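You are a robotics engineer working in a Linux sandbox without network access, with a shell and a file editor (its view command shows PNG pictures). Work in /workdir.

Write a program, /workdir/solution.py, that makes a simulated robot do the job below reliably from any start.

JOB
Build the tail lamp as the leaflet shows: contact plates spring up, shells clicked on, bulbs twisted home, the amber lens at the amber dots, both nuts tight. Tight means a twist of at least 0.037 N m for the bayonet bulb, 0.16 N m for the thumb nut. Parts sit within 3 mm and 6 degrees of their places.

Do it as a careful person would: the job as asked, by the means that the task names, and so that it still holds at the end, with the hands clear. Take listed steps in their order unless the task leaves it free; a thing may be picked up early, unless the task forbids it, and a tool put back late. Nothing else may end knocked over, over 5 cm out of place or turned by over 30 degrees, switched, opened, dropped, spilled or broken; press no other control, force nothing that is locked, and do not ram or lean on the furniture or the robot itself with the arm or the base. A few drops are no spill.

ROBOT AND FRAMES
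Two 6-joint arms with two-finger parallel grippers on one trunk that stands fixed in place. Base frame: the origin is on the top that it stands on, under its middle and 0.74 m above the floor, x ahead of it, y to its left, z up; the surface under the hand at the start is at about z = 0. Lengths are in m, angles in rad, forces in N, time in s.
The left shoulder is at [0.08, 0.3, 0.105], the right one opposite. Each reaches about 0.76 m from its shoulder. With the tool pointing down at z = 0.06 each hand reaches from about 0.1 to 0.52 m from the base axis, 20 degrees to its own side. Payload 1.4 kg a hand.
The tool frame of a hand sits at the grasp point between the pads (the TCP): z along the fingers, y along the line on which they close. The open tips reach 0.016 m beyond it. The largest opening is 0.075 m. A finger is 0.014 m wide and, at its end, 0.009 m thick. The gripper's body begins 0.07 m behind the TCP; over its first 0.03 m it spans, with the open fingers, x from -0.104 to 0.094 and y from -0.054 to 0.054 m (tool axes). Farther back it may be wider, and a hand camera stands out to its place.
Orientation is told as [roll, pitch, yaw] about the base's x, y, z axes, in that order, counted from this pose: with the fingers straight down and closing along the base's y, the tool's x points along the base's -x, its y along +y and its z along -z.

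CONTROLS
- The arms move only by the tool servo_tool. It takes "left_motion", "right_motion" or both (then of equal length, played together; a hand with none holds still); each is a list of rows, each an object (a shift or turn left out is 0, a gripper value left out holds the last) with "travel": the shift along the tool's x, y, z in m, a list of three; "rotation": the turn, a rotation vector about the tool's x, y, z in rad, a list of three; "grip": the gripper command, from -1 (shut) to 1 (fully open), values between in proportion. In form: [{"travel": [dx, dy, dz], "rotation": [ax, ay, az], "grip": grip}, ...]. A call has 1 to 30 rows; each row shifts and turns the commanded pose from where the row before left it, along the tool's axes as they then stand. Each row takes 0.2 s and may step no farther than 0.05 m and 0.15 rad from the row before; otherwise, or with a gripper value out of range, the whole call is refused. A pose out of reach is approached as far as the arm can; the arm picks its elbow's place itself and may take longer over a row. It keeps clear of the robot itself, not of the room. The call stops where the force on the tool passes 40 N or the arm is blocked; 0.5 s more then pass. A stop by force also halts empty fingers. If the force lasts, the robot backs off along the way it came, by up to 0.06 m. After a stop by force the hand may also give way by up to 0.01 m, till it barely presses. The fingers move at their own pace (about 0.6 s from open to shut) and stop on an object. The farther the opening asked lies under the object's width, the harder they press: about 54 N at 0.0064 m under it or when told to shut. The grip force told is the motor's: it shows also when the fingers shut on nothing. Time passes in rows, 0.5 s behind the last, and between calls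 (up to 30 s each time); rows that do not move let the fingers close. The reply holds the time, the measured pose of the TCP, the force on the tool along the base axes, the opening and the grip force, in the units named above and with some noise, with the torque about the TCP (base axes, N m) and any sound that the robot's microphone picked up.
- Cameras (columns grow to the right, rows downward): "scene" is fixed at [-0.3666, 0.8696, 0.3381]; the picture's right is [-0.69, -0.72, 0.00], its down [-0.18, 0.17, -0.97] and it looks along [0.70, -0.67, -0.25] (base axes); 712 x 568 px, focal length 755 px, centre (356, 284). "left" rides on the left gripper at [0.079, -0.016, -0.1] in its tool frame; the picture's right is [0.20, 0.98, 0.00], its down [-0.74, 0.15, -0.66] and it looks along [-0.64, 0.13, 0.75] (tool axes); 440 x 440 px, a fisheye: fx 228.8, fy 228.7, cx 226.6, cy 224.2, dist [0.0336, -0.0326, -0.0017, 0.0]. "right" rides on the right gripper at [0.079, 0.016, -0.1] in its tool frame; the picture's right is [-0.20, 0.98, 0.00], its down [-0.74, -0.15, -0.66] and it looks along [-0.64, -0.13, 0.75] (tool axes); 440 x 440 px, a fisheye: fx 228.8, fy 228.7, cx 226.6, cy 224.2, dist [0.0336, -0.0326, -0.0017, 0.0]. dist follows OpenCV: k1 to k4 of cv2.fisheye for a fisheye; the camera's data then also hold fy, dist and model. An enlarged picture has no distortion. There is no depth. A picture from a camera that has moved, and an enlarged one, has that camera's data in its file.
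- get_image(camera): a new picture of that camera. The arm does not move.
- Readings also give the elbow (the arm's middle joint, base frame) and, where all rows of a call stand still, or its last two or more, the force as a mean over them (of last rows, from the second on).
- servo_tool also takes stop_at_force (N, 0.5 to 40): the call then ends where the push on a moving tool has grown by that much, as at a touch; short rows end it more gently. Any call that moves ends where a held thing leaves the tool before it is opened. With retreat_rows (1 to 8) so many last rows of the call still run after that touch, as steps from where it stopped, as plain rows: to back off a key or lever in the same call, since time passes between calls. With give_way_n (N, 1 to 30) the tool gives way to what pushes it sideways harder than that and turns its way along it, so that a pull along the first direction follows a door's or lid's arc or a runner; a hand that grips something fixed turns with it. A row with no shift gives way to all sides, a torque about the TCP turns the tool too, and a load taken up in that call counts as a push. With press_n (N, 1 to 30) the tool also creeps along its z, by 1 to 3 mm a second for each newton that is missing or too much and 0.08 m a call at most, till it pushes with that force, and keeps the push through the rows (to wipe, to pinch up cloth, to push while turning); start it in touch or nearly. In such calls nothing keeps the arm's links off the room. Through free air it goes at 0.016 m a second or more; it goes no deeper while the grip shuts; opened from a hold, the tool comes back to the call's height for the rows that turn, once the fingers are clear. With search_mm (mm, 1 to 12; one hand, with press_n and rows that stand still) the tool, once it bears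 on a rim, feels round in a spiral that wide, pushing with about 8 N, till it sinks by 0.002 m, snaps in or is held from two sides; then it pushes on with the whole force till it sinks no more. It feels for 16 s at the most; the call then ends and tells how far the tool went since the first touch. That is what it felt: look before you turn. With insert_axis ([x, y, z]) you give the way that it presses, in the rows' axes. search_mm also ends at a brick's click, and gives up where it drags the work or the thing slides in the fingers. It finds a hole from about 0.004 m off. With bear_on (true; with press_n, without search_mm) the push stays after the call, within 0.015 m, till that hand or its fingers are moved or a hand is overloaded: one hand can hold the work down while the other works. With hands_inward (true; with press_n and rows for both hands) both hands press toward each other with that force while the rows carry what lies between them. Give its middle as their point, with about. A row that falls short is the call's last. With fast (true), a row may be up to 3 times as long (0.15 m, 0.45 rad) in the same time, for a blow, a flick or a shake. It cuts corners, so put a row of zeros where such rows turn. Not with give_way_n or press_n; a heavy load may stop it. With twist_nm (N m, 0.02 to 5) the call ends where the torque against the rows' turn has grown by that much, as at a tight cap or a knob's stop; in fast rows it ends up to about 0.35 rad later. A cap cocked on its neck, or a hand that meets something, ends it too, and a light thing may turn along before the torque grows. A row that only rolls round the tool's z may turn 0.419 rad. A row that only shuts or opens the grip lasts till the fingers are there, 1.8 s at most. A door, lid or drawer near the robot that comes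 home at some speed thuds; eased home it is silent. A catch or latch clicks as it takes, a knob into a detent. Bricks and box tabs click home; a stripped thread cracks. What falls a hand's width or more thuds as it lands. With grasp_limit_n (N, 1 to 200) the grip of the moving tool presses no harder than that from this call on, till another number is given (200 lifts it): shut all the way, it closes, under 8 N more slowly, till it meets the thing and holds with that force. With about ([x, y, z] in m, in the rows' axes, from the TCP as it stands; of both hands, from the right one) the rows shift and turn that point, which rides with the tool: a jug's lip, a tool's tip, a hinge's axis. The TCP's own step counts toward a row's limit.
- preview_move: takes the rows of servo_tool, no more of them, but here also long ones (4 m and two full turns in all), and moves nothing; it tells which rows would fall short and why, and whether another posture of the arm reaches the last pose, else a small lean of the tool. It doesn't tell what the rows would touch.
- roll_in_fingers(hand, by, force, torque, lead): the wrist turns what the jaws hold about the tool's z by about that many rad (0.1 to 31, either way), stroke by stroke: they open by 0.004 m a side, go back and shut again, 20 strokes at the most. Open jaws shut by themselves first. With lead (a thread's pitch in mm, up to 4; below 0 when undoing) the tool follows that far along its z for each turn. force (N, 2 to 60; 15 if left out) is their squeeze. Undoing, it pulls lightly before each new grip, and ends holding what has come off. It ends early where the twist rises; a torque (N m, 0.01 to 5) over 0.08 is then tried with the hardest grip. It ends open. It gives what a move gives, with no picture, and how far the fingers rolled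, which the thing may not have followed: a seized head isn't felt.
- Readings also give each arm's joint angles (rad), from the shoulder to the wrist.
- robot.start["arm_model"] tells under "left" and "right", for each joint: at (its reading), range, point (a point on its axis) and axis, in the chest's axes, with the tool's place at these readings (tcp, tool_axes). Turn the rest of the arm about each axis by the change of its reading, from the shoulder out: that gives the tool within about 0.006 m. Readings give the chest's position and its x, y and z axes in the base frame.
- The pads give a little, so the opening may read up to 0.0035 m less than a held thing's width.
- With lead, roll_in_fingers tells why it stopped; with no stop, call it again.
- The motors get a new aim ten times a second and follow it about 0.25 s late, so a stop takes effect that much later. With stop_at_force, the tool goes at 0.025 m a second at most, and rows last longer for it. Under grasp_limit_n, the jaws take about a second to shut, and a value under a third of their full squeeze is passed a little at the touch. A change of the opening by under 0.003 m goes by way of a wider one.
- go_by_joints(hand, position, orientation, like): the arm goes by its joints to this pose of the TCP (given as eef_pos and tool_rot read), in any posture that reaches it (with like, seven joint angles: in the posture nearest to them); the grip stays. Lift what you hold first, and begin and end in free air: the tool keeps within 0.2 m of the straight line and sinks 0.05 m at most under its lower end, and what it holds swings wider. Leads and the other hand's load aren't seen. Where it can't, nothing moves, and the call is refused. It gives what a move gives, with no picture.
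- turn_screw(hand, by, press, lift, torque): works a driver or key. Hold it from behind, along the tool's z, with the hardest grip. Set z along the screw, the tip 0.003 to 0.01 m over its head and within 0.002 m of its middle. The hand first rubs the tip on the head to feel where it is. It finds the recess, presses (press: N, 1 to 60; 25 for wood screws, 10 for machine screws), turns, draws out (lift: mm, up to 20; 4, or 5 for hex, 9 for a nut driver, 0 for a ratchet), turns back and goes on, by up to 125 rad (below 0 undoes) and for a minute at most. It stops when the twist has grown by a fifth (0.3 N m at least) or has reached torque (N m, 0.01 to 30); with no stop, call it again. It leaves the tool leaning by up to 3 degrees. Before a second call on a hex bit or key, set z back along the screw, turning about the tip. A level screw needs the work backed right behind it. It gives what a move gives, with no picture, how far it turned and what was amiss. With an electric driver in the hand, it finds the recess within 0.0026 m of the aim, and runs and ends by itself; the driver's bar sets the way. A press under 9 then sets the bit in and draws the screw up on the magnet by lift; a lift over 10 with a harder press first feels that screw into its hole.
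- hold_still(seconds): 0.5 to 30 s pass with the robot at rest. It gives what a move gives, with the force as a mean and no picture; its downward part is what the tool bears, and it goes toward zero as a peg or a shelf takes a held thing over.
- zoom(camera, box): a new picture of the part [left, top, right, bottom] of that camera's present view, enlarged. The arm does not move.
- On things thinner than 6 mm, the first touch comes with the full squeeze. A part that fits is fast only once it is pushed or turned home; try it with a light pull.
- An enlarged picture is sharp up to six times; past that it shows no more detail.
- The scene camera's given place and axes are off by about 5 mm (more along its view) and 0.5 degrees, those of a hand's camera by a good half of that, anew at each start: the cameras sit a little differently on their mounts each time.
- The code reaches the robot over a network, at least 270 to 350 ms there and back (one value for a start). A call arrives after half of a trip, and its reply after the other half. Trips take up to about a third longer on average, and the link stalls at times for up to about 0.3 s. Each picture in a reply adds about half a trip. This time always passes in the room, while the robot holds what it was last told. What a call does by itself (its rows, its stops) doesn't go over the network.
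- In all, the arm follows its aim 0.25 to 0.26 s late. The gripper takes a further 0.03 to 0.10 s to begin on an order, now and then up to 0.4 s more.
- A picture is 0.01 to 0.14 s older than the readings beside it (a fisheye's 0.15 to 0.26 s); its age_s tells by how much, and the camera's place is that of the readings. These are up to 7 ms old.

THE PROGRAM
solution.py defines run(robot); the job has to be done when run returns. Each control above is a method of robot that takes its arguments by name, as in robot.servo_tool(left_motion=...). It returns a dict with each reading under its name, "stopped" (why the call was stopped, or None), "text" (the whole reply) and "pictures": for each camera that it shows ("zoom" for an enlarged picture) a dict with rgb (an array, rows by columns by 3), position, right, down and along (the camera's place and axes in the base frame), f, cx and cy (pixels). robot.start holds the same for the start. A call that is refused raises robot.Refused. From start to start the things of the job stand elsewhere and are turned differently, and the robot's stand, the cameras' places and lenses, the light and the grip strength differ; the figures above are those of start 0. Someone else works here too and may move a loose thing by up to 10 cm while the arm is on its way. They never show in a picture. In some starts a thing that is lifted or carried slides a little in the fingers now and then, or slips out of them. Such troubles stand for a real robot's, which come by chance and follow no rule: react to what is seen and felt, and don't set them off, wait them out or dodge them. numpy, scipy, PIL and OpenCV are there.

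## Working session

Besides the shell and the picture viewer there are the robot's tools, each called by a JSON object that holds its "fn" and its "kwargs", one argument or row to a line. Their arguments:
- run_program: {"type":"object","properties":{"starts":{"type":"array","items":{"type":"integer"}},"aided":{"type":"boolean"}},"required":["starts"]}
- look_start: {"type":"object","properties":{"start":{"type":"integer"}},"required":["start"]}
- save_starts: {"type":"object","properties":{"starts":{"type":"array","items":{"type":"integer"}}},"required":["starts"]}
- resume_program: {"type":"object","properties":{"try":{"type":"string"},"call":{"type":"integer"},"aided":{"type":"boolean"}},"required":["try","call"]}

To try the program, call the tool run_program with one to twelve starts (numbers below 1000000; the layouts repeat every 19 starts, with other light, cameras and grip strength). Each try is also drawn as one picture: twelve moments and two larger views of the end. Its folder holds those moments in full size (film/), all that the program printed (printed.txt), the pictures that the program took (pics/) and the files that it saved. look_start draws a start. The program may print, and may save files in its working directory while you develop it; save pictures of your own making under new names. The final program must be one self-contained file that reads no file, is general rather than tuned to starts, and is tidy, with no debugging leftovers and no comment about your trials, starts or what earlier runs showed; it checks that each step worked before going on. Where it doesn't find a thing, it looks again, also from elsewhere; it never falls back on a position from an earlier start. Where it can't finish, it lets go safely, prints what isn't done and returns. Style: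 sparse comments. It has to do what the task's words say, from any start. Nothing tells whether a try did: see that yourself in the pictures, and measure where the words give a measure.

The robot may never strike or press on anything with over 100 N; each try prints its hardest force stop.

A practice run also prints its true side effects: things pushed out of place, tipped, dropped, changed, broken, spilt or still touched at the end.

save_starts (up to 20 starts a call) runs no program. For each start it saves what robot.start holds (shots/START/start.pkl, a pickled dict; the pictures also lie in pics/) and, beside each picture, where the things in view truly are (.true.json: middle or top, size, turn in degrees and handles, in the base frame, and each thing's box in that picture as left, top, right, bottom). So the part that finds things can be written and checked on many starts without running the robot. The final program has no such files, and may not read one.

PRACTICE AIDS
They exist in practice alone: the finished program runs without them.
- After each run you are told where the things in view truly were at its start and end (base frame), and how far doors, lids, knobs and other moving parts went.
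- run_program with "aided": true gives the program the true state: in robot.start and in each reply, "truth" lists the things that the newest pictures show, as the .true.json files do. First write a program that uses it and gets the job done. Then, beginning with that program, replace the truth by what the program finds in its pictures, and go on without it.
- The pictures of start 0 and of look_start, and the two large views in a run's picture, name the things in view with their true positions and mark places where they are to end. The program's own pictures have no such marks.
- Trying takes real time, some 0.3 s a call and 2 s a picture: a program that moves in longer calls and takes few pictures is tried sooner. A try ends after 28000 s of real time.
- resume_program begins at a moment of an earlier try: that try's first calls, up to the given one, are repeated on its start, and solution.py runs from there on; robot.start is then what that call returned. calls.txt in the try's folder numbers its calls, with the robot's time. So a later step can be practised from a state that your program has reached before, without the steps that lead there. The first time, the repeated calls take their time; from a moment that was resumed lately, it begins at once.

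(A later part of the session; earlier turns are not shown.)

```bash
cd /workdir && cat src/g_arm.py src/h_plan.py src/d_kinds.py
```

```text
# ---------------------------------------------------------------- one arm

class Failed(Exception):
    """A step that did not work out."""


# How far each joint trails its command, and how far a pressing hand creeps in a row for each newton.
FRICTION = np.radians([0.05, 0.17, 0.17, 0.4, 0.48, 0.5])
CREEP = 0.3 * MM


def hull(opening):
    """Points on the fingers, the gripper's body and its camera, in the tool frame."""
    cuts = [(16, -7, 9), (5, -31, 9), (-4, -38, 13), (-13, -46, 17), (-24, -54, 21), (-35, -63, 26), (-48, -80, 32), (-62, -102, 38)]
    finger = np.array([(7, 0, 16)] + [point for z, back, thick in cuts for point in
                                      ((7, thick, z), (back / 2, thick, z), (back, thick, z), (back, 0, z))]) * MM + EY * opening / 2
    camera = np.vstack([block((60, 0, -130), (100, 22, -102)), np.array([(88, 0, -92), (88, 22, -92)]) * MM])
    rim = np.vstack([np.linspace((-100, 6, 0), (-100, 54, 0), 5), np.linspace((-100, 54, 0), (9, 54, 0), 9)[1:], (9, 27, 0)])
    side = np.vstack([finger, (rim - EZ * 70) * MM, (rim[::2] - EZ * 100) * MM, camera])
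    return np.vstack([side, side * [1, -1, 1]])


def between(a, b, count):
    step = b.minus(a)
    return [a.moved(step * (i + 1) / count) for i in range(count)]


def read_pose(reply, hand):
    return Pose(Rotation.from_euler("xyz", reply[hand + "_tool_rot"]).as_matrix() @ TOOL_DOWN, reply[hand + "_eef_pos"])


class Arm:
    """Moves and looks in true coordinates. read and aim are the tool's pose as the motors tell it and are told it;
    lead is how far the aim has lately had to lie beyond the reading."""

    def __init__(self, cell, hand, start):
        self.cell, self.hand, self.belief = cell, hand, cell.belief
        self.link = self.belief.links[hand]
        self.read = self.aim = read_pose(start, hand)
        self.lead, self.heading = np.zeros(6), 0.0
        self.q = self.link.joints(self.read.R, self.read.p)
        self.lens = View(start["pictures"][hand])
        self.held = self.grasp = self.table = None
        self.parked, self.push = False, 0.0
        self.update(start)

    def update(self, reply):
        if self.hand + "_eef_pos" in reply:
            self.opening, self.angles = reply[self.hand + "_grip_width"], list(reply[self.hand + "_joint angles"])
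            self.push = reply[self.hand + "_wrist_force"][2]
            self.is_at(read_pose(reply, self.hand))

    def is_at(self, read):
        q = self.link.joints(read.R, read.p)
        if np.isfinite(q).all():
            if np.abs(q - self.q).max() > 0.1 * DEG:
                self.belief.forget(self.hand, np.abs(q - self.q))
            self.read, self.q = read, q

    @property
    def tool(self):
        return self.belief.tool(self.hand, self.q)

    def joints(self, R, p):
        return self.belief.joints(self.hand, R, p)

    def as_read(self, pose):
        q = self.joints(pose.R, pose.p)
        if not np.isfinite(q).all():
            raise Failed("a pose is out of reach")
        return self.link.pose(q)

    def body(self):
        """Points on the gripper and on what it holds, in the tool frame."""
        load = [self.grasp(solid) for solid in self.held.model.solids()] if self.held else []
        return np.vstack([hull(self.opening)] + [points[::3] for points in load])

    # Moving

    def play(self, aims, grip=None, **options):
        """Commands a series of poses as read; tells whether a twist or a search ended the move."""
        rows = []
        for a, b in zip([self.aim] + aims, aims):
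            step = a.inv @ b
            parts = [a] + between(a, b, int(max(norm(step.p) / 0.049, norm(unrot(step.R)) / 0.148)) + 1)
            moves = [c.inv @ d for c, d in zip(parts, parts[1:])]
            rows += [{"travel": move.p.round(7).tolist(), "rotation": unrot(move.R).round(7).tolist()} for move in moves]
        if grip is not None:
            rows[0]["grip"] = float(np.clip(2 * grip / OPENING - 1, -1, 1))
        for i in range(0, len(rows), 30):
            reply = self.cell.call("servo_tool", **{self.hand + "_motion": rows[i:i + 30]}, **options)
            if reply["stopped"] or "out of reach" in reply["text"]:
                self.relax()
                if re.search("twist|torque|it sank|held from two|drag|slid", reply["stopped"] or ""):
                    return True
                miss = aims[-1].minus(self.read)
                if reply["stopped"] or norm(miss[:3]) > 4 * MM or norm(miss[3:]) > 3 * DEG:
                    raise Failed(f"the {self.hand} hand did not get where it was sent")
                return False
        self.aim = aims[-1]
        if "press_n" in options:
            self.relax()
        return False

    def relax(self):
        """Makes the present pose the commanded one, which takes the push off what the hand touches."""
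        self.aim = self.read
        orientation = Rotation.from_matrix(self.read.R @ TOOL_DOWN).as_euler("xyz").tolist()
        with contextlib.suppress(Failed):
            self.cell.call("go_by_joints", hand=self.hand, position=self.read.p.tolist(), orientation=orientation,
                           like=self.angles)

    def grip(self, opening, **options):
        self.play([self.aim], opening, **options)

    def steer(self, path, grip=None, free=True, **options):
        """Along joint angles from the present ones on, each joint led by as much as its friction holds it back."""
        if not np.isfinite(path).all():
            raise Failed("a pose is out of reach")
        path = np.clip(path, self.link.limits[:, 0] + 1.3 * DEG, self.link.limits[:, 1] - 1.3 * DEG)
        padded = np.vstack([path[0], path, path[-1]])
        way = np.tanh((padded[3:] - padded[:-3]) / (0.08 * DEG))
        aims = [self.link.pose(q).moved(self.lead) for q in path[1:] + FRICTION * way]
        ended = self.play([self.aim] * (grip is not None) + aims + aims[-1:] * 2, grip, **options)
        if free:
            most = np.repeat([3.5 * MM, 0.7 * DEG], 3)
            self.lead = np.clip(self.lead + 0.6 * np.clip(self.link.pose(path[-1]).minus(self.read), -most, most), -most, most)
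        return ended

    def trace(self, poses, **options):
        poses = stack(poses)
        return self.steer(np.vstack([self.q, self.joints(poses.R, poses.p)]), **options)

    def line(self, *goals, step=0.012, **options):
        """Straight from pose to pose."""
        poses = [self.tool]
        for goal in goals:
            change = goal.minus(poses[-1])
            poses += between(poses[-1], goal, int(max(norm(change[:3]) / step, norm(change[3:]) / (8 * step))) + 1)
        self.trace(poses[1:], **options)

    def settle(self, goal):
        """Down to a pose, and down to it anew while the tool ends up beside it."""
        for within in (0.8 * MM, 0.8 * MM, 4 * MM):
            self.line(goal.shifted(EZ * 4 * MM), goal, step=3 * MM)
            if norm(goal.minus(self.tool)[:2]) < within:
                return
        raise Failed(f"the {self.hand} hand did not get where it was sent")

    def pushing(self, force):
        """The options of a move that keeps pushing straight down."""
        down = unit(self.as_read(self.tool.shifted(-EZ * 0.01)).p - self.read.p)
        return dict(press_n=force, insert_axis=(down @ self.aim.R).tolist())

    def press(self, force, depth=0.0, sway=0.0):
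        """Creeps down by up to depth till the hand bears on something, swaying along ever new lines and rocking with it."""
        count = 5 + int(depth / (CREEP * force))
        beat = np.arange(1, 1 + (count + 3) // 4 * 4) * np.pi / 4
        self.heading += 2.0
        lines = self.heading + beat // np.pi * 0.8
        shifts = np.sin(beat)[:, None] * np.c_[np.cos(lines), np.sin(lines), 0 * lines]
        rocks = 10 * np.sin(np.outer(beat, [0.5, 0.75, 1.25])) * np.sign(np.sin(self.heading))
        self.play([self.aim.moved(sway * step) for step in np.c_[shifts, rocks]], **self.pushing(force))

    def seek(self, force, radius):
        """Feels round for the hole under what the hand holds."""
        self.play([self.aim] * 20, search_mm=radius, **self.pushing(force))

    def raised(self, pose, height, body):
        """Joints that hold the body above a height over this pose, leaning outward as far as the wrist needs,
        and drawn away from the shoulder if it is near."""
        out = flat(pose.p - self.link.base)
        R = rot(np.cross(unit(out), EZ) * np.arange(0, 75, 1.5)[:, None] * DEG) @ pose.R
        rise = np.maximum(height - (R[:, 2] @ body.T).min(1) - pose.p[2], 0)[:, None]
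        away = np.maximum(np.minimum(1.5 * np.minimum(rise, height - 0.04), 0.17 - norm(out)), 0)
        q = self.joints(R, pose.p + EZ * rise + unit(out) * away)
        margin = self.link.margin(q)
        return q[np.argmax(np.minimum(margin, 2 * DEG))]

    def route(self, goal, height, body, drawn_in):
        """Joints that climb to a height, draw the arm in, swing it round, stretch it out and come down."""
        def climb(pose):
            foot = pose(body)[:, 2].min()
            return [self.raised(pose, h, body) for h in np.r_[np.arange(foot, height, 0.012), height]]
        up, down = climb(self.tool), climb(goal)
        corners = np.array([up[-1], up[-1], down[-1], down[-1]])
        corners[1:3, 1:4] += drawn_in * (np.radians([0, 95, 85]) - corners[1:3, 1:4])
        over = np.vstack([np.linspace(a, b, int(np.nan_to_num(np.abs(b - a).max()) / (2.5 * DEG)) + 3)
                          for a, b in zip(corners, corners[1:])])
        return np.array(up + [self.raised(self.belief.tool(self.hand, q), height, body) for q in over] + down[::-1])

    def travel(self, goal, grip=None):
        """Up, over and down to a pose, on the lowest way that clears everything, with the narrower opening."""
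        if grip is not None and grip < self.opening - 3 * MM:
            self.grip(grip)
        body, room, routes = self.body(), self.cell.room(self.held), []
        for drawn_in, height in itertools.product((0, 0.5, 1), (0.075, 0.1, 0.13, 0.17)):
            path = self.route(goal, height, body, drawn_in)
            if np.isfinite(path).all():
                points = np.array([self.belief.tool(self.hand, q)(body) for q in path])
                gaps = np.min([room.gaps(points).min(1), room.wrist_gaps(self.link, path),
                               self.link.elbow_room(path, self.opening)], 0)
                way = np.r_[0, np.cumsum(norm(np.diff(points[:, 0], axis=0)))]
                wanted = np.minimum(np.minimum(gaps[0] + 0.1 * way, gaps[-1] + 0.1 * (way[-1] - way)), 0.015)
                if gaps.min() > min(gaps[0], gaps[-1], 0) - 3 * MM:
                    routes.append(((gaps - wanted).min() - 0.003 * way[-1], path))
                    if (gaps - wanted).min() > -3 * MM:
                        break
        if not routes:
            raise Failed("there is no clear way to a pose")
        self.follow(max(routes, key=lambda route: route[0])[1])
        if grip is not None and grip > self.opening + 3 * MM:
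            self.grip(grip)

    def follow(self, path):
        poses = [self.link.pose(q) for q in path]
        moves = np.array([b.minus(a) for a, b in zip(poses, poses[1:])])
        pace = 0.03 if self.held else 0.04
        rows = np.r_[0, np.cumsum(np.maximum(norm(moves[:, :3]) / pace, norm(moves[:, 3:]) / 0.135) + 1e-6)]
        count = int(rows[-1]) + 3
        marks = np.cumsum(np.minimum(np.minimum(np.arange(count), np.arange(count)[::-1]) + 1, 2))
        at = marks / marks[-1] * rows[-1]
        self.steer(np.vstack([self.q, np.column_stack([np.interp(at, rows, joint) for joint in path.T])]))

    # Looking

    def view(self, picture):
        view = View(picture)
        self.is_at(view.told @ self.belief.mounts[self.hand].inv)
        view.q, view.hand, view.opening = self.q, self.hand, self.opening
        view.pose = self.belief.camera(self.hand, self.q)
        return view

    def look(self):
        return self.view(self.cell.call("get_image", camera=self.hand)["pictures"][self.hand])

    def zoom(self, points, margin=8 * MM):
        self.lens.pose = self.belief.camera(self.hand, self.q)
        u = self.lens.pixels(points)
        half = max(np.ptp(u, axis=0).max() / 2 + margin * self.lens.scale(points.mean(0)), self.lens.size[0] / 12)
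        half = min(half, self.lens.size.min() / 2)
        middle = np.clip((u.min(0) + u.max(0)) / 2, half, self.lens.size - half)
        box = np.round(np.r_[middle - half, middle + half]).astype(int).tolist()
        return self.view(self.cell.call("zoom", camera=self.hand, box=box)["pictures"]["zoom"])

    def unblocked(self, view, but=None):
        """A view from where the camera is now believed to be, without the gripper and the things other than but."""
        tool = self.belief.tool(self.hand, view.q)
        view.pose = tool @ self.belief.mount(self.hand)
        solids = [tool(solid) for solid in Fingers(view.opening).solids()]
        for thing in self.cell.things:
            pose = tool @ self.grasp if thing is self.held else thing.pose
            nearer = but is None or norm(pose.p - view.pose.p) < norm(but.pose.p - view.pose.p) - 0.02
            if thing.sure and thing is not but and nearer:
                solids += [pose(solid) for solid in thing.model.solids()]
        return view.behind(solids)

    def calibrate(self, view, model, thing, least, share=0.55):
        """Fits a thing whose pose follows from the filter's state, and lets the filter learn from it."""
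        H = self.belief.slopes(self.hand, view.q, thing)
        pose, doubt = thing(self.belief.x), self.belief.doubt(H)
        sigma = np.sqrt(np.diag(doubt))
        fit = locate(view, model, pose, np.linalg.inv(doubt), np.clip(3.5 * sigma[:3].max(), 4 * MM, 0.07),
                     2 * sigma[2], min(2.5 * sigma[5], 10 * DEG))
        change = fit.pose.minus(pose)
        good = fit.count > least and fit.share > max(share, np.interp(norm(change[:3]), (2 * MM, 4 * MM), (0, 0.8)))
        if good:
            self.belief.absorb(H, change, fit.info)
        return good

    def sight_lamp(self, view=None, least=25):
        """Calibrates on the lamp; where much of it should show but does not fit, with more doubt in the filter."""
        view, before = self.unblocked(view or self.look()), self.belief.P
        if self.calibrate(view, LAMP, self.belief.lamp, least):
            return True
        if len(in_picture(view, LAMP, self.belief.lamp())[0]) > 100:
            self.belief.loosen()
            if self.calibrate(view, LAMP, self.belief.lamp, 90, 0.85):
                return True
            self.belief.P = before
        return False

    def sight_fingers(self, view):
        view.pose = self.belief.camera(self.hand, view.q)
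        return self.calibrate(view, Fingers(view.opening), lambda x: self.belief.tool(self.hand, view.q, x), 70)


# ---------------------------------------------------------------- planning

class Room:
    """Distances to all that stands on the table, below zero inside it, from a map of heights.
    Tall things are mapped least exactly, so distances to them count a third."""
    CELL, LEVEL, CORNER, SHAPE = 3 * MM, 5 * MM, np.array([-0.15, -0.96]), (640, 320)

    def __init__(self, heights):
        layers, blocked, above = [], None, np.float32(1)
        for level in np.arange(0, 0.15, self.LEVEL):
            free = np.uint8(heights <= level + MM)
            if blocked is None or (free != blocked).any():
                outside, inside = (cv2.distanceTransform(mask, cv2.DIST_L2, 5) for mask in (free, 1 - free))
                blocked, distance = free, (outside - np.maximum(inside - 1, 0)) * self.CELL
            above = np.minimum(distance, np.maximum(above, 0) + self.LEVEL)
            layers.append(above)
        tall = cv2.distanceTransform(np.uint8(heights < 0.133), cv2.DIST_L2, 5) * self.CELL
        self.field = np.minimum(np.array(layers) - self.CELL / 2, tall / 3)
        self.near = cv2.dilate(heights, np.ones((29, 29)))

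    @classmethod
    def cells(cls, points):
        return (points[..., :2] - cls.CORNER) / cls.CELL

    @classmethod
    def index(cls, points):
        i = np.clip(np.nan_to_num(np.round(cls.cells(points))), 0, np.array(cls.SHAPE[::-1]) - 1).astype(int)
        return i[..., 1], i[..., 0]

    @classmethod
    def under(cls, corners):
        mask = np.zeros(cls.SHAPE, np.uint8)
        return cv2.fillConvexPoly(mask, cv2.convexHull(np.int32(np.round(cls.cells(corners) * 8))), 1, shift=3) > 0

    @classmethod
    def add(cls, heights, corners):
        np.maximum(heights, corners[:, 2].max(), out=heights, where=cls.under(corners))

    def gaps(self, points):
        level = np.clip(np.nan_to_num(points[..., 2]) / self.LEVEL, 0, len(self.field) - 1).astype(int)
        return self.field[(level, *self.index(points))]

    def wrist_gaps(self, link, q):
        """How far the wrist's motors are above what stands near them."""
        _, _, points, axes = link.chain(q)
        motors = np.stack([points[..., 3, :], points[..., 4, :], points[..., 4, :] + 0.06 * axes[..., 4, :]], -2)
        return (motors[..., 2] - 0.045 - self.near[self.index(motors)]).min(-1)


def strain(arm, room, tools, opening, lift, berth=2 * MM):
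    """The costs of tool poses that are reached from lift above: infinite where out of reach or in something's way."""
    cost = np.full(tools.p.shape[:-1], np.inf)
    corners = hull(opening)
    tips = corners[:, 2] > 0
    floor = tools.R[..., 2, :] @ corners.T + tools.p[..., 2:] - 5 * MM * ~tips
    left = (floor.min(-1) > 0) & (tools.z[..., 2] < -0.4) & (norm(flat(tools.p) - arm.link.base * [1, -1, 1]) > 0.2)
    low, high = (arm.joints(tools.R[left], tools.p[left] + EZ * up) for up in (0, lift))
    margin = np.minimum(arm.link.margin(low), arm.link.margin(high))
    reached = margin > 2 * DEG
    left[left], q, margin = reached, low[reached], margin[reached]
    own = np.minimum(arm.link.elbow_room(q, opening), arm.link.elbow_room(high[reached], opening))
    points = corners @ tools.R[left].transpose(0, 2, 1) + tools.p[left][:, None]
    gap = np.minimum(room.gaps(points) - berth * ~tips, np.where(tips, own[:, None], floor[left] + 3 * MM)).min(1)
    cost[left] = (3 * np.exp(-margin / (4 * DEG)) + 4 * np.exp(-gap / (4 * MM)) + 0.05 * q[:, 5] ** 2
                  + np.where((gap > 1 * MM) & (room.wrist_gaps(arm.link, q) > 0), 0, np.inf))
    return cost


def opened(grasp, slack=10 * MM):
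    return min(grasp.width + slack, OPENING)


def best_pick(arm, room, thing, grasp):
    """The cheapest way to take a thing with one of a grasp's spins: cost, tool pose in its frame, and opening."""
    spins = turns(grasp.spins if thing.upright else min(grasp.spins, 2)) @ grasp.pose
    tools = thing.pose @ spins
    doubts = sum(3 * np.exp(((tools.R * R).sum((1, 2)) - 3) / 0.15) for hand, R in thing.tried if hand == arm.hand)
    options = []
    for slack, extra in ((22 * MM, 0), (11 * MM, 0.7)):
        costs = strain(arm, room, tools, opened(grasp, slack), 0.02) + extra + doubts
        options.append((costs.min(), spins[np.argmin(costs)], opened(grasp, slack)))
    return min(options, key=lambda option: option[0])


def longest_stroke(arm, room, seat, kind):
    """For turning a part clockwise on its seat: the cost, the part's pose to begin at and the angle."""
    goals, grasp = seat @ turns(48)[::-1], kind.grasps[0]
    tools = goals @ grasp.pose
    costs = strain(arm, room, tools, grasp.width, 0.016, -3 * MM)
    costs[angle(tools.R[..., 0], flat(seat.p - arm.belief.lamp().p)) < kind.twist.aside] = np.inf
    count, start = max((np.argmin(np.roll(costs < 5, -start)), start) for start in range(48))
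    stroke = min(count - 1, 26) * 2 * np.pi / 48
    return (costs[start] / 3 + (2 / stroke) ** 2 if stroke > 0.5 else np.inf), goals[start], stroke


def best_end(arm, room, kind, seat, grasp):
    """The cheapest way to hold a part on its seat: the cost, the part's pose and how far it can be turned from there."""
    if kind.twist and grasp is kind.grasps[0]:
        return longest_stroke(arm, room, seat, kind)
    if kind.twist or not any(grasp is other for other in kind.grasps):
        return np.inf, seat, 0.0
    goals = seat @ turns(2 if kind is FRAME else 24)
    costs = strain(arm, room, goals @ grasp.pose, opened(grasp), kind.fitting.halts[0] - kind.fitting.rest - 4 * MM)
    return costs.min() + grasp.risk, goals[np.argmin(costs)], 0.0


def ways_to_lie(thing):
    """Poses to let a thing go in, each with the number of the pose it comes to rest in and a cost."""
    def way(R, end, cost=0.0, fall=0):
        return resting(thing.model, R).shifted(EZ * fall * MM), end, cost
    ways = [way(np.eye(3), 0)]
    if not thing.upright:
        heading = unit(flat(thing.pose.R[:, 1 if abs(thing.pose.R[2, 1]) < 0.7 else 0]))
        ways.append(way(np.array([heading, np.cross(EZ, heading), EZ]) @ thing.pose.R, 1))
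        if thing.kind is CONTACT:
            ways += [way(rot(axis * k * a * DEG), 0, (a / 45) ** 4 + fall / 4, fall) for axis in (EX, EY) for k in (-1, 1)
                     for a, fall in ((20, 0), (45, 0), (54, 0), (62, 0), (54, 8), (60, 14))]
        elif thing.pose.z[2] < -0.7:
            ways += [way(rot(EY * thing.kind.lying * DEG), 2, fall / 4, fall) for fall in (0, 10)]
    poses, ends, costs = zip(*ways)
    return stack(poses), np.array(ends), np.array(costs)


# hold: the tool's pose in the part's frame; goal: the part's pose when it is let go, on its seat if final.
Move = namedtuple("Move", "cost arm grasp hold opening goal stroke final")


def plan_in_place(arms, room, thing, seat):
    """The move that takes hold of a part that is partly in, as it has to be held on its seat."""
    moves = []
    for arm, grasp in itertools.product(arms, thing.kind.grasps):
        cost, goal, stroke = best_end(arm, room, thing.kind, seat, grasp)
        moves.append(Move(cost + grasp.cost, arm, grasp, grasp.pose, opened(grasp), goal, stroke, True))
    move = min(moves, key=lambda move: move.cost)
    thing.pose = Pose(turn_onto(EZ, thing.pose.z) @ move.goal.R, thing.pose.p)
    return move


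def plan(arms, room, thing, seat, spots):
    """The first move of the cheapest way to the seat; on the way the part may be put down at some of the spots."""
    kind = thing.kind
    if thing.partly_in(seat):
        return plan_in_place(arms, room, thing, seat)
    options = [(arm, grasp) for arm in arms for grasp in kind.grasps + ([] if thing.upright else kind.side_grasps)]
    picks = [best_pick(arm, room, thing, grasp) for arm, grasp in options]
    ends = [best_end(arm, room, kind, seat, grasp) for arm, grasp in options]
    own = np.array([grasp.cost for _, grasp in options])
    to_take, to_end = np.array([pick[0] for pick in picks]) + own, np.array([end[0] for end in ends])

    def move(i, cost, goal, stroke, final):
        (arm, grasp), (_, hold, opening) = options[i], picks[i]
        return Move(to_take[i] + cost, arm, grasp, hold, opening, goal @ grasp.pose @ hold.inv, stroke, final)
    best = np.argmin(to_take + to_end)
    direct = move(best, *ends[best], True)
    if direct.cost < 5 or len(spots) == 0:
        return direct

    ways, lands, extra = ways_to_lie(thing)
    places = stack([Pose(p=spot) for spot in spots])[:, None] @ turns(18) @ ways[:, None, None]
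    handling = np.array([strain(arm, room, places @ grasp.pose, opened(grasp), 0.02) for arm, grasp in options])
    detour = 4 + 3 * (norm(spots - thing.middle) + norm(spots - seat.p) - norm(thing.middle - seat.p))
    to_go = to_end
    for _ in range(3):
        onward = (handling + (own + to_go)[:, None, None, None]).min(0)
        if kind.lying:
            level = np.abs(ways.z[:, 2]) > 0.9
            onward[level] = onward[level].min(-1, keepdims=True)
        total = (handling + onward[lands] + extra[:, None, None] + detour[:, None]).reshape(len(options), -1)
        to_go = np.minimum(to_end, total.min(1))
    best = np.argmin(to_take + total.min(1))
    goal = places[np.unravel_index(np.argmin(total[best]), places.p.shape[:-1])]
    return min(direct, move(best, total[best].min(), goal, 0.0, False), key=lambda option: option.cost)
# ---------------------------------------------------------------- the kinds of part and how each is held

# pose: the tool in the part's frame; spins: how many turns about the part's axis give the same grasp;
# risk: the further cost of pressing the part home with it.
Grasp = namedtuple("Grasp", "pose width spins cost risk")


def grasp(contact, lean, depth, width, spins=24, turn=0, cost=0.0, risk=0.0):
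    """Closes along the part's y turned by turn, leaning about that line, the contact depth beyond the TCP."""
    R = rot(EZ * turn * DEG) @ rot(-EY * lean * DEG) @ TOOL_DOWN
    pose = Pose(R, (np.array(contact) - R[:, 2] * depth) * MM)
    return Grasp(pose, width * MM, spins, cost + min(abs(lean) / 30, 1.3) ** 2, risk)


def side_grasps(high, low, depth, width, turns=(0, 180)):
    """Grasps all round a toppled part: at height high from its top's side, at low from its foot's."""
    leans = [*range(35, 61, 3), *range(65, 116, 10), *range(120, 146, 3), 160, 180]
    return [grasp((0, 0, high if a < 90 else low), k * a, depth, width, 1, turn)
            for a in leans for k in (-1, 1) for turn in turns]


LEANS = (0, 10, -10, 20, -20, 30, -30, 37, -37, 43)

# places: y along the lamp (mm); shade: its colour; squeeze: N; lying: its tilt (degrees) when it lies on its side.
Kind = namedtuple("Kind", "name model places shade grasps side_grasps squeeze lying fitting twist")
# Heights of its foot: where to look on the way down, at the rim it must pass, where it comes to bear,
# the most that counts as in, and when home; push: N.
Fitting = namedtuple("Fitting", "halts rim bears inside rest push")
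# least and most: how far it may take to turn home; torque: what counts as tight; pitch: m a turn;
# aside: how far the fingers' broad backs have to point away from the lenses.
Twist = namedtuple("Twist", "least most torque pitch aside")


def fitting(halts, heights, push):
    return Fitting(np.array(halts) * MM, *np.array(heights) * MM, push)


CONTACT = Kind("contact plate", PLATE, SOCKETS, "dark",
               [grasp((-3, 0, 12.5 + abs(a) / 14), a, 9, 0.7, 1, turn, risk=max(abs(a) - 28, 0))
                for a in (*LEANS, -43, -51) for turn in (90, 270)]
               + [grasp((-3, 0, 12.5), a, 10, 28.6, 1, turn, 3, 8) for a in LEANS[:7] for turn in (0, 180)],
               side_grasps(1.8, 1.8, 11.5, 26.5, (0, 90, 180, 270)), 200, None,
               fitting([36], (22.5, 20, 21, 20), 4), None)
SOCKET = Kind("socket shell", SHELL, SOCKETS, "slate",
              [grasp((0, 0, 15 + abs(a) / 15), a, 9, 38, risk=max(abs(a) - 22, 0)) for a in LEANS],
              side_grasps(15, 8, 9, 38), 200, 90, fitting([48], (34.5, 16, 19, 16), 10), None)
LIGHT = Kind("bulb", BULB, SOCKETS, "brass", [grasp((0, 0, 27), a, 9, 19) for a in LEANS], side_grasps(27, 27, 11.5, 19),
             16, 85.5, fitting([63], (50, 36.5, 39.5, 34.5), 4), Twist(70 * DEG, 330 * DEG, 0.07, 8 * MM, 0))
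AMBER, RED, WHITE = (Kind(name + " lens", LENS, (y,), name, [grasp((0, 0, 25 + abs(a) / 10), a, 4, 45.5) for a in LEANS],
                          side_grasps(25, 25, 6, 45.5), 25, 97, fitting([80], (39, 16, 18, 16), 4), None)
                     for name, y in zip(("amber", "red", "white"), SOCKETS))
FRAME = Kind("bezel", BEZEL, (0,), "grey",
             [grasp((0, y, 2.5), a, 10 - abs(a) / 15, 58, 2, 90, cost) for a in LEANS
              for y, cost in ((33, 0), (-33, 0), (0, 2), (66, 3), (-66, 3))]
             + [grasp((0, 0, 2.5), a, 14.5 + abs(a) / 10, 58, 2, 90, 12) for a in LEANS[:7]],
             [], 200, None, fitting([88, 70], (53, 23, 27, 23), 2), None)
THUMB = Kind("thumb nut", NUT, STUDS, "brass", [grasp((0, 0, 10.5 + abs(a) / 15), a, 10, 23.6) for a in LEANS],
             side_grasps(12, 7, 11.5, 23.6), 35, 90, fitting([56], (37.5, 34, 35.3, 28), 4),
             Twist(1900 * DEG, 3200 * DEG, 0.18, 1 * MM, 71 * DEG))
KINDS = (CONTACT, SOCKET, LIGHT, AMBER, RED, WHITE, FRAME, THUMB)


def resting(model, R):
    """The model turned by R, on the table with its middle over the origin."""
    return Pose(R, -flat(R @ model.middle) - EZ * (np.vstack(model.solids()) @ R[2]).min())


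class Thing:
    """A part on the table or in the lamp. It is sure once it has been recognised from close by."""

    def __init__(self, kind, pose, votes=0.0):
        self.kind, self.pose, self.votes = kind, pose, votes
        self.seat, self.sure, self.turned, self.tried, self.setbacks = None, False, 0.0, [], 0

    @property
    def model(self):
        return self.kind.model

    @property
    def middle(self):
        return self.pose(self.model.middle)

    @property
    def points(self):
        return self.pose(np.vstack(self.model.solids()))

    @property
    def top(self):
        return self.points[:, 2].max()

    @property
    def upright(self):
        return angle(self.pose.z, EZ) < 45 * DEG

    def partly_in(self, seat):
        """Whether it is so far into a seat that lifting it would take something else along."""
        clings = self.kind is FRAME or self.kind.twist is not None
        return (clings and norm(flat(self.pose.p - seat.p)) < 6 * MM and angle(self.pose.z, EZ) < 12 * DEG
                and self.points[:, 2].min() < (self.kind.fitting.rim + self.kind.fitting.inside) / 2)
```

```bash
cd /workdir && cat src/i_cell.py; cat q.sh ev.sh lg.sh mk.sh; cat dev/x29.py | head -120; ls runs | tail -5; ls runs/036* | head -30
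```

```text
# ---------------------------------------------------------------- the robot and its table

GROUND = np.dstack([Room.CORNER + np.dstack(np.meshgrid(*map(np.arange, Room.SHAPE[::-1]))) * Room.CELL, np.zeros(Room.SHAPE)])


class Cell:
    def __init__(self, robot):
        start = robot.start
        links = {hand: Linkage(start["arm_model"][hand], np.array(start["chest position"])) for hand in HANDS}
        mounts = {hand: read_pose(start, hand).inv @ View(start["pictures"][hand]).told for hand in HANDS}
        self.robot, self.belief, self.things, self.sounds = robot, Calibration(links, mounts), [], []
        self.arms = [Arm(self, hand, start) for hand in HANDS]
        self.fixtures, self.bare = np.zeros(Room.SHAPE, np.float32), np.zeros(Room.SHAPE, bool)
        self.robot_parts = [spokes(16) * 0.065 + EZ * 0.04, spokes(16) * 0.04 + EZ]
        for link in links.values():
            self.robot_parts += [link.base + spokes(16) * 0.045 + EZ * 0.13, link.base + block((-42, -106, 0), (42, 106, 28))]

    def call(self, name, **arguments):
        try:
            reply = getattr(self.robot, name)(**arguments)
        except self.robot.Refused as refusal:
            raise Failed(f"a call was refused: {refusal}") from refusal
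        self.sounds += re.findall(r"\b(snap|pop|crack)\b", " ".join(re.findall(r"heard: (.*)", reply["text"])))
        for arm in self.arms:
            arm.update(reply)
        return reply

    def span(self):
        """The range of y that the arms keep to: their own places and the work round the jig."""
        return min(self.belief.lamp().p[1] - 0.62, -0.45), max(self.belief.lamp().p[1] + 0.65, 0.45)

    def is_spurious(self, thing):
        """Whether a thing was seldom seen and the job has no part of its colour left over for it."""
        alike = [other for other in self.things if other.kind.shade == thing.kind.shade and other.votes > thing.votes]
        return thing.votes < 0.5 and len(alike) >= sum(len(kind.places) for kind in KINDS if kind.shade == thing.kind.shade)

    def room(self, without=None):
        heights, lamp = self.fixtures.copy(), self.belief.lamp()
        if without is not None:
            heights[Room.under(without.middle + spokes(12) * min(without.model.radius + 6 * MM, 0.04)) & (heights < 0.02)] = 0
        low, high = self.span()
        heights[(GROUND[..., 1] < low) | (GROUND[..., 1] > high + 0.1)] = 1
        solids = [lamp(block((-52, -165, 0), (52, 165, 8))), lamp(block((-29, -140, 0), (29, 140, 15.5)))]
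        solids += [lamp(block((-3, y - 3, 0), (3, y + 3, 37))) for y in STUDS]
        for thing in self.things:
            if thing is not without and not self.is_spurious(thing):
                solids += [thing.pose(solid) for solid in thing.model.solids()]
        for corners in solids + self.robot_parts:
            Room.add(heights, corners)
        return Room(heights)

    def seat(self, kind, y):
        return self.belief.lamp() @ Pose(p=[0, y * MM, kind.fitting.rest])

    def spots(self, room, thing):
        """Free places on the table where a part can be put down, spread out from it to the lamp and beyond."""
        if thing.kind is FRAME:
            return np.zeros((0, 3))
        free = np.minimum(cv2.distanceTransform(np.uint8(self.bare), cv2.DIST_L2, 5) * Room.CELL, room.field[0])
        reach = np.min([norm(GROUND - arm.link.base) for arm in self.arms], 0)
        worth = np.minimum(free - thing.model.radius, 0.045) * (reach > 0.19) * (reach < 0.5) * (GROUND[..., 0] > 0.12)
        worth -= 0.03 * np.minimum(norm(GROUND - thing.middle), norm(GROUND - self.belief.lamp().p)) * (worth > 0)
        spots = []
        while worth.max() > 0.012 and len(spots) < (40 if thing.upright else 14):
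            spots.append(GROUND.reshape(-1, 3)[worth.argmax()])
            worth[norm(GROUND - spots[-1]) < (0.04 if thing.upright else 0.08)] = 0
        return np.array(spots).reshape(-1, 3)

    def viewpoint(self, target, distance, used=()):
        """An arm and a pose with a clear view of a point, from another side than the camera places used."""
        room, choices = self.room(), []
        for arm in self.arms:
            out = unit(flat(target - arm.link.base))
            tools, costs = [], []
            for turn, lean, ahead in itertools.product(range(-105, 106, 35), range(-20, 61, 10), (0.0, 0.4)):
                R = rot(EZ * np.arctan2(out[1], out[0])) @ rot(-EY * lean * DEG) @ rot(EZ * turn * DEG) @ TOOL_DOWN
                tool = Pose(R, target - R @ unit([0.2 - ahead, 0, 1]) * distance)
                sight = target - tool(self.belief.mounts[arm.hand].p)
                repeat = sum(4 * np.exp(-(angle(sight, target - place) / 0.5) ** 2) for place in used)
                tools.append(tool)
                costs.append(((angle(sight, -EZ) - 0.55) / 0.3) ** 2 + (turn / 90) ** 2 + ahead + repeat
                             + 100 * max(0.08 - tool.p[2], 0) + 3 * norm(flat(target - arm.link.base)) + 0.3 * arm.parked)
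            costs = costs + strain(arm, room, stack(tools), OPENING, 0)
            choices.append((costs.min(), arm, tools[np.argmin(costs)]))
        cost, arm, tool = min(choices, key=lambda choice: choice[0])
        if np.isinf(cost):
            raise Failed("a place cannot be looked at")
        return arm, tool

    def park(self, arm):
        """Folds an arm up, swung as far from the other one as there is room."""
        side, (low, high) = np.sign(arm.link.base[1]), self.span()
        room = min(arm.link.base[1] - low if side < 0 else high - arm.link.base[1], 0.4)
        swing = np.arcsin(np.clip((room - 0.1) / 0.3, 0, 0.95))
        arm.travel(self.belief.tool(arm.hand, np.r_[side * swing, np.radians([-10, 99, 90, 0, 0])]), OPENING)
        arm.parked = True

    def engage(self, arm):
        """Makes way for an arm."""
        for other in self.arms:
            if other is not arm and not other.parked:
                self.park(other)
        arm.parked = False


#!/bin/sh
# q.sh RUN FROM TO : log with one fit line per call
W=${W:-140} ./lg.sh $1 $2 $3 | grep -v "sync\|checkpoint" | awk '{k=$1 $2 $3; if(!($2=="fit" && k==last))print; last=k}'
#!/bin/sh
# ev.sh RUN FROM TO : events only
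W=${W:-170} ./lg.sh $1 $2 $3 | grep -E '>>|##|FAILED|STOPPED|recognised|heard|Error' | grep -vE "${X:->> look|>> LEFT}" | sed -e 's/toolx \[[^]]*\]//'
#!/bin/sh
# lg.sh RUN FROM TO
awk -v a=${2:-0} -v b=${3:-99999} '$1>=a && $1<=b' runs/$1/log.txt | sed -e "s/, 'insert_axis.*]}/}/" -e "s/np.float[0-9]*//g; s/array//g; s/[(),']//g" -e 's/  */ /g' -e 's/\.0 / /g; s/\[ /[/g; s/servo //; s/\. / /g; s/\[stops so far.*//' | cut -c1-${W:-170}
#!/bin/sh
cd /workdir; cat src/[a-z]_*.py dev/rec.py "$@" > solution.py; python3 -m py_compile solution.py

036_start66
036_start67
036_start68
036_start74
036_start75
runs/036_start57:
calls.txt
ck_bezel0.pkl
ck_bulb-66.pkl
ck_bulb0.pkl
ck_bulb66.pkl
ck_first.pkl
ck_lens-66.pkl
ck_lens0.pkl
ck_lens66.pkl
ck_nut-125.pkl
ck_nut125.pkl
ck_plate-66.pkl
ck_plate0.pkl
ck_plate66.pkl
ck_shell-66.pkl
ck_shell0.pkl
ck_shell66.pkl
ck_survey.pkl
film
film.png
fit
log.txt
pics
printed.txt
solution.py

runs/036_start60:
calls.txt
ck_bezel0.pkl
```

```bash
cd /workdir && cat dev/rec.py; cat dev/x29.py; ./ev.sh 036_start66 0 330 | cut -c1-190
```

```text
# ---- development recorder
import pickle, time, os
from PIL import Image
np.set_printoptions(linewidth=200,suppress=True,precision=1)
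LOG=open('log.txt','w');N=[0];CPU=[0];SC=np.array([MM]*3+[DEG]*3)
def P(*a): print(N[0],*a,file=LOG,flush=True)
_call=Cell.call
def _c(self,name,**k):
    CPU[0]=time.process_time()
    try: r=_call(self,name,**k)
    except Failed as e: P('REFUSED',name,e);raise
    N[0]+=1
    if name not in('get_image','zoom'):
        h=k.get('hand') or ('left' if 'left_motion' in k else 'right');a=self.arms[HANDS.index(h)]
        extra=[l for l in r['text'].split('\n') if l and not l.startswith(('left_','right_','t:','chest','left joint','right joint'))]
        opt={x:y for x,y in k.items() if not x.endswith('motion') and x not in('hand','insert_axis')};extra=[l for l in extra if not l.startswith(('stopped','stops so far','head pan'))]
        a.torque=np.array(r.get(h+'_ft_torque',[0,0,0]))
        if name=='go_by_joints': P('  sync',h[0],a.tool.p*1000,r['stopped'] or '',extra or '')
        elif name!='preview_move': P(' ',h[0],len(k.get(h+'_motion',[])),'t%.0f'%r['t'],a.tool.p*1000,'F',np.round(r[h+'_wrist_force']).astype(int),'Tz%.2f'%a.torque[2],'w%.1f'%(a.opening*1000),opt or '',r['stopped'] or '',extra or '')
    elif 'heard' in r['text']: P('  pic',[l for l in r['text'].split('\n') if 'heard' in l])
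    return r
Cell.call=_c
def _draw(v,model,pose,text):
    k=440/v.size.max();im=cv2.resize((255*(v.rgb/255)**.7*(1-.3*v.hidden[...,None])).astype('uint8'),None,fx=k,fy=k)
    for u in in_picture(v,model,pose)[1]: cv2.circle(im,tuple(np.round(((u+.5)*k-.5)*16).astype(int).tolist()),8,(255,0,255),-1,cv2.LINE_AA,4)
    cv2.putText(im,text,(3,14),0,.45,(255,255,0),1,cv2.LINE_AA);return im
_locate=locate
def locate(view,model,pose,prior,across,deep=0.,turn=0.):
    f=_locate(view,model,pose,prior,across,deep,turn);name={id(SHELL):'shell',id(LENS):'lens',id(BULB):'bulb',id(NUT):'nut',id(STUD):'stud'}.get(id(model),type(model).__name__)
    P('   fit',name,'%.2f'%f.share,f.count,f.pose.p*1000,'d',f.pose.minus(pose)/SC)
    os.makedirs('fit',exist_ok=True);Image.fromarray(_draw(view,model,f.pose,'%d %s %.2f'%(N[0],name,f.share))).save('fit/%03d_%s.jpg'%(N[0],name),quality=88)
    pickle.dump((view.pose.R,view.pose.p,f.pose.R,f.pose.p,pose.R,pose.p,np.packbits(view.hidden),prior,across,deep),open('fit/%03d_%s.pkl'%(N[0],name),'wb'))
    return f
NAMED={'bulb contact plate':CONTACT,'socket shell':SOCKET,'bayonet bulb':LIGHT,'amber lens':AMBER,'red lens':RED,'white lens':WHITE,'bezel':FRAME,'thumb nut':THUMB}
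def checkpoint(cell,name):
    b=cell.belief;T=lambda p:p and (p.R,p.p)
    d=dict(n=N[0],x=b.x,P=b.P,start=cell.start0,things=[(t.kind.name,T(t.pose),t.seat,t.sure,t.votes,t.tried) for t in cell.things],fix=cell.fixtures,bare=cell.bare,
           arms=[(T(a.aim),T(a.read),a.q,a.opening,a.held and cell.things.index(a.held),T(a.grasp),a.table,a.parked) for a in cell.arms])
    pickle.dump(d,open('ck_%s.pkl'%name,'wb'));P('== checkpoint',name,'cpu %.0f'%CPU[0])
def restore(robot,path):
    d=pickle.load(open('/workdir/runs/'+path,'rb'))
    class R: start=d['start']
    cell=Cell(R);cell.robot=robot;cell.start0=d['start'];cell.belief.x,cell.belief.P=d['x'],d['P'];N[0]=d['n'];cell.fixtures,cell.bare=d['fix'],d['bare'];K={k.name:k for k in KINDS}
    for n,p,*s in d['things']: t=Thing(K[n],Pose(*p));t.seat,t.sure,t.votes,t.tried=s;cell.things.append(t)
    for a,(aim,read,q,o,h,g,a.table,a.parked) in zip(cell.arms,d['arms']):
        a.aim,a.read,a.q,a.opening=Pose(*aim),Pose(*read),q,o;a.held=None if h is None else cell.things[h];a.grasp=g and Pose(*g)
    return cell
def wrap(owner,name,before=None,after=None):
    d=owner if isinstance(owner,dict) else None;f=d[name] if d else getattr(owner,name)
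    def g(*a,**k):
        if before: before(*a,**k)
        try: r=f(*a,**k)
        except Failed as e:
            if not hasattr(e,'told'): e.told=1;P('FAILED in',name,e)
            raise
        if after: after(r,*a,**k)
        return r
    if d: d[name]=g
    else: setattr(owner,name,g)
TRUE={}
def _truth(r,cell,*a,**k):
    tr=r.get('truth') or []
    if isinstance(tr,dict): tr=tr['things']
    if a[0] in('get_image','zoom'):
        TRUE['all']=tr
        for t in tr:
            if 'back' in t['name']: TRUE['back']=np.array(t['centre'])*[1,1,0]
            if t['name'] not in NAMED and 'centre' in t and sum(u['name']==t['name'] for u in tr)==1:
                was=TRUE.setdefault(t['name'],t)
                if norm(np.array(was['centre'])-t['centre'])>.004 or abs(was.get('yaw',0)-t.get('yaw',0))>3: P('>> MOVED',t['name'],was['centre'],t['centre'],was.get('yaw'),t.get('yaw'));TRUE[t['name']]=t
wrap(Cell,'call',after=_truth)
def T(f,tag,new=False):
    arm=f.arm
    if new and TRUE.get('all'): arm.cell.call('get_image',camera=arm.hand)
    s=TRUE.get('back',arm.cell.belief.lamp().p)+[0,f.y*MM,0];pose=arm.tool@arm.grasp;est=arm.belief.lamp().inv(pose.p)-[0,f.y*MM,0]
    tr=[(*np.round((np.array(t['centre'])-s)*1000).astype(int).tolist()[:2],round(t['foot_top_z'][0]*1000),t['yaw'],t['tilt']) for t in TRUE.get('all',[]) if norm((np.array(t['centre'])-s)[:2])<.025 and NAMED.get(t['name']) is f.kind]
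    P('>>',tag,f.kind.name.replace(' ','_'),f.y,arm.hand[0],'est',est*1000,'tilt %.0f'%(angle(pose.z,EZ)/DEG),'true',*(tr[0] if tr else ''),*([(int(round((t['centre'][0]-s[0])*1000)),int(round((t['centre'][1]-s[1])*1000)),round(t['foot_top_z'][0]*1000),t['tilt']) for t in TRUE.get('all',[]) if 'lens' in t['name']] if f.kind is FRAME else []))
def _turn(r,f,h,a,b,*x,**k):
    arm=f.arm
    if b>a:
        P('>> stroke %.0f'%(b/DEG),'stop',None if r is None else round(r/DEG),'Tz %.2f'%arm.torque[2],'off',(arm.tool(arm.grasp.p)-f.place(h).p)*1000)
        f.n=getattr(f,'n',0)+1
        if r is not None or f.n%4==1: T(f,'turned',True)
G=globals()
wrap(Cell,'__init__',after=lambda r,c,robot:setattr(c,'start0',{k:v for k,v in robot.start.items() if k!='truth'}))
wrap(Fitter,'look',after=lambda r,f:T(f,'look'));wrap(TwistFitter,'turn',after=_turn);wrap(Fitter,'sits_well',after=lambda r,f:P('>> sits',r,f.thing.pose.minus(f.place(f.fitting.rest)@f.spin)/SC))
for _c_ in (Fitter,ShellFitter,BezelFitter,NutFitter): wrap(_c_,'enter',after=lambda r,f,*a:T(f,'entered' if r else 'STUCK',True))
wrap(Fitter,'press',after=lambda r,f:T(f,'pressed',True));wrap(TwistFitter,'fasten',after=lambda r,f:P('>> tight',r))
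wrap(Fitter,'run',after=lambda r,f,*a:(T(f,'LEFT',True),checkpoint(f.cell,'%s%d'%(f.kind.name.split()[-1],f.y))))
wrap(G,'take',lambda c,t,m,*a:P('## take',t.kind.name,t.middle*1000,'tilt %.0f'%(angle(t.pose.z,EZ)/DEG),m.arm.hand,'cost %.1f lean %.0f'%(m.cost,angle(m.hold.z,-EZ)/DEG),'final %d'%(m.stroke/DEG) if m.final else ('to',m.goal.p*1000,int(angle(m.goal.z,EZ)/DEG))))
wrap(G,'examine',lambda c,t:P('## examine',t.kind.name,t.middle*1000,'%.2f'%t.votes));wrap(G,'recognise',after=lambda r,*a:P('   recognised',r[0] and r[0].name,'%.2f'%r[1].share,r[0] and (r[1].pose.p*1000,int(angle(r[1].pose.z,EZ)/DEG))))
wrap(G,'survey',lambda *a,**k:P('## survey'),lambda r,c,**k:(checkpoint(c,'first') if k else 0,P([(t.kind.name.split()[-1],round(float(t.votes),2),*np.int32(t.middle/MM)[:2].tolist()) for t in c.things]),checkpoint(c,'survey')))
for _n in('advance','put_down'): wrap(G,_n)
wrap(Arm,'travel')
wrap(G,'recover',lambda *a:P('## recover'))
wrap(Arm,'settle',after=lambda r,a,g,*x,**k:P('   settled',a.tool.minus(g)/SC,'lead',a.lead/SC))
def which(robot):
    if not os.path.exists('/tmp/cams.pkl'): return -1
    return int(np.argmin(norm(pickle.load(open('/tmp/cams.pkl','rb'))-robot.start['pictures']['scene']['position'])))
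class Budget(Exception): pass
CAP=[1200]
def _cap(cell,kind):
    if N[0]>CAP[0]: P('STOPPED budget',kind.name);raise Budget
wrap(G,'work_on',_cap)
_run=run
def run(robot):
    global ST
    ST=which(robot);P('start',ST)
    try: _run(robot)
    except Budget: print('budget')
    P('cpu %.0f'%CPU[0])
def begin(robot):
    global ST
    cell=Cell(robot);ST=which(robot);P('start',ST)
    for arm in cell.arms: arm.sight_fingers(arm.view(robot.start["pictures"][arm.hand]))
    survey(cell,first=True);return cell

0 ## survey
48 ## examine contact plate [164 19.8 3 ] 0.80
52 recognised None 0.00 None
53 recognised contact plate 0.24 [142.6 135 35.1] 83
60 recognised contact plate 0.17 [226.8 45.2 110.9] 75
61 recognised None 0.00 None
61 ## examine contact plate [222.5 211.5 3 ] 0.86
64 recognised contact plate 0.76 [220.5 210.4 3.4] 0
64 ## take contact plate [220.5 210.4 3 ] tilt 0 left cost 7.1 lean 0 to [252 -21 0.] 0
80 ## examine contact plate [251.4 -20.6 5 ] 1.00
84 recognised contact plate 0.74 [253.2 -20.5 2.5] 0
84 ## take contact plate [253.2 -20.5 3 ] tilt 0 right cost 0.2 lean 0 final 0
104 >> pressed contact_plate -66 r est [-0.3 -0.8 21 ] tilt 0 true 0 0 20 -15 1
105 >> entered contact_plate -66 r est [-0.3 -0.8 21 ] tilt 0 true 0 0 20 -15 1
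109 >> sits True [-0 -1.4 0.8 0.2 0.6 -0.3]
110 ## examine contact plate [137.5 178.1 3 ] 0.75
115 recognised contact plate 0.73 [137.1 176.5 10.3] 28
115 ## take contact plate [136.9 177.9 13 ] tilt 28 left cost 19 lean 43 final 0
136 >> pressed contact_plate 0 l est [1.8 0.1 23.7] tilt 2 true -1 -2 24 -76 3
140 >> STUCK contact_plate 0 l est [7.6 -0.7 22.7] tilt 8 true 6 -1 21 -75 10
159 >> pressed contact_plate 0 l est [2.1 0.7 25.5] tilt 2 true -1 0 24 -75 4
163 >> STUCK contact_plate 0 l est [6.9 1.7 23.2] tilt 7 true 5 0 21 -73 10
184 >> pressed contact_plate 0 l est [2.5 0.7 24.3] tilt 1 true 0 -1 24 -75 2
188 >> STUCK contact_plate 0 l est [6.3 1.9 23.8] tilt 9 true 6 2 21 -75 10
188 FAILED in run the contact plate does not go into its place
188 ## recover
196 ## examine contact plate [252.5 -106.7 4.7] 1.00
202 recognised contact plate 0.77 [251.9 -104.2 0.7] 0
202 ## take contact plate [251.9 -104.2 3 ] tilt 0 right cost 0.2 lean 0 final 0
223 >> pressed contact_plate 66 r est [0.4 0.8 19.7] tilt 0 true 1 1 20 -15 1
224 >> entered contact_plate 66 r est [0.4 0.8 19.7] tilt 0 true 1 1 20 -15 1
228 >> sits True [0.1 -0.2 -0.1 0.1 1 -0.2]
229 ## survey
283 ## examine contact plate [166.4 17 3 ] 0.80
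289 recognised contact plate 0.18 [150 136.8 -7.9] 110
290 recognised None 0.00 None
292 ## survey
```

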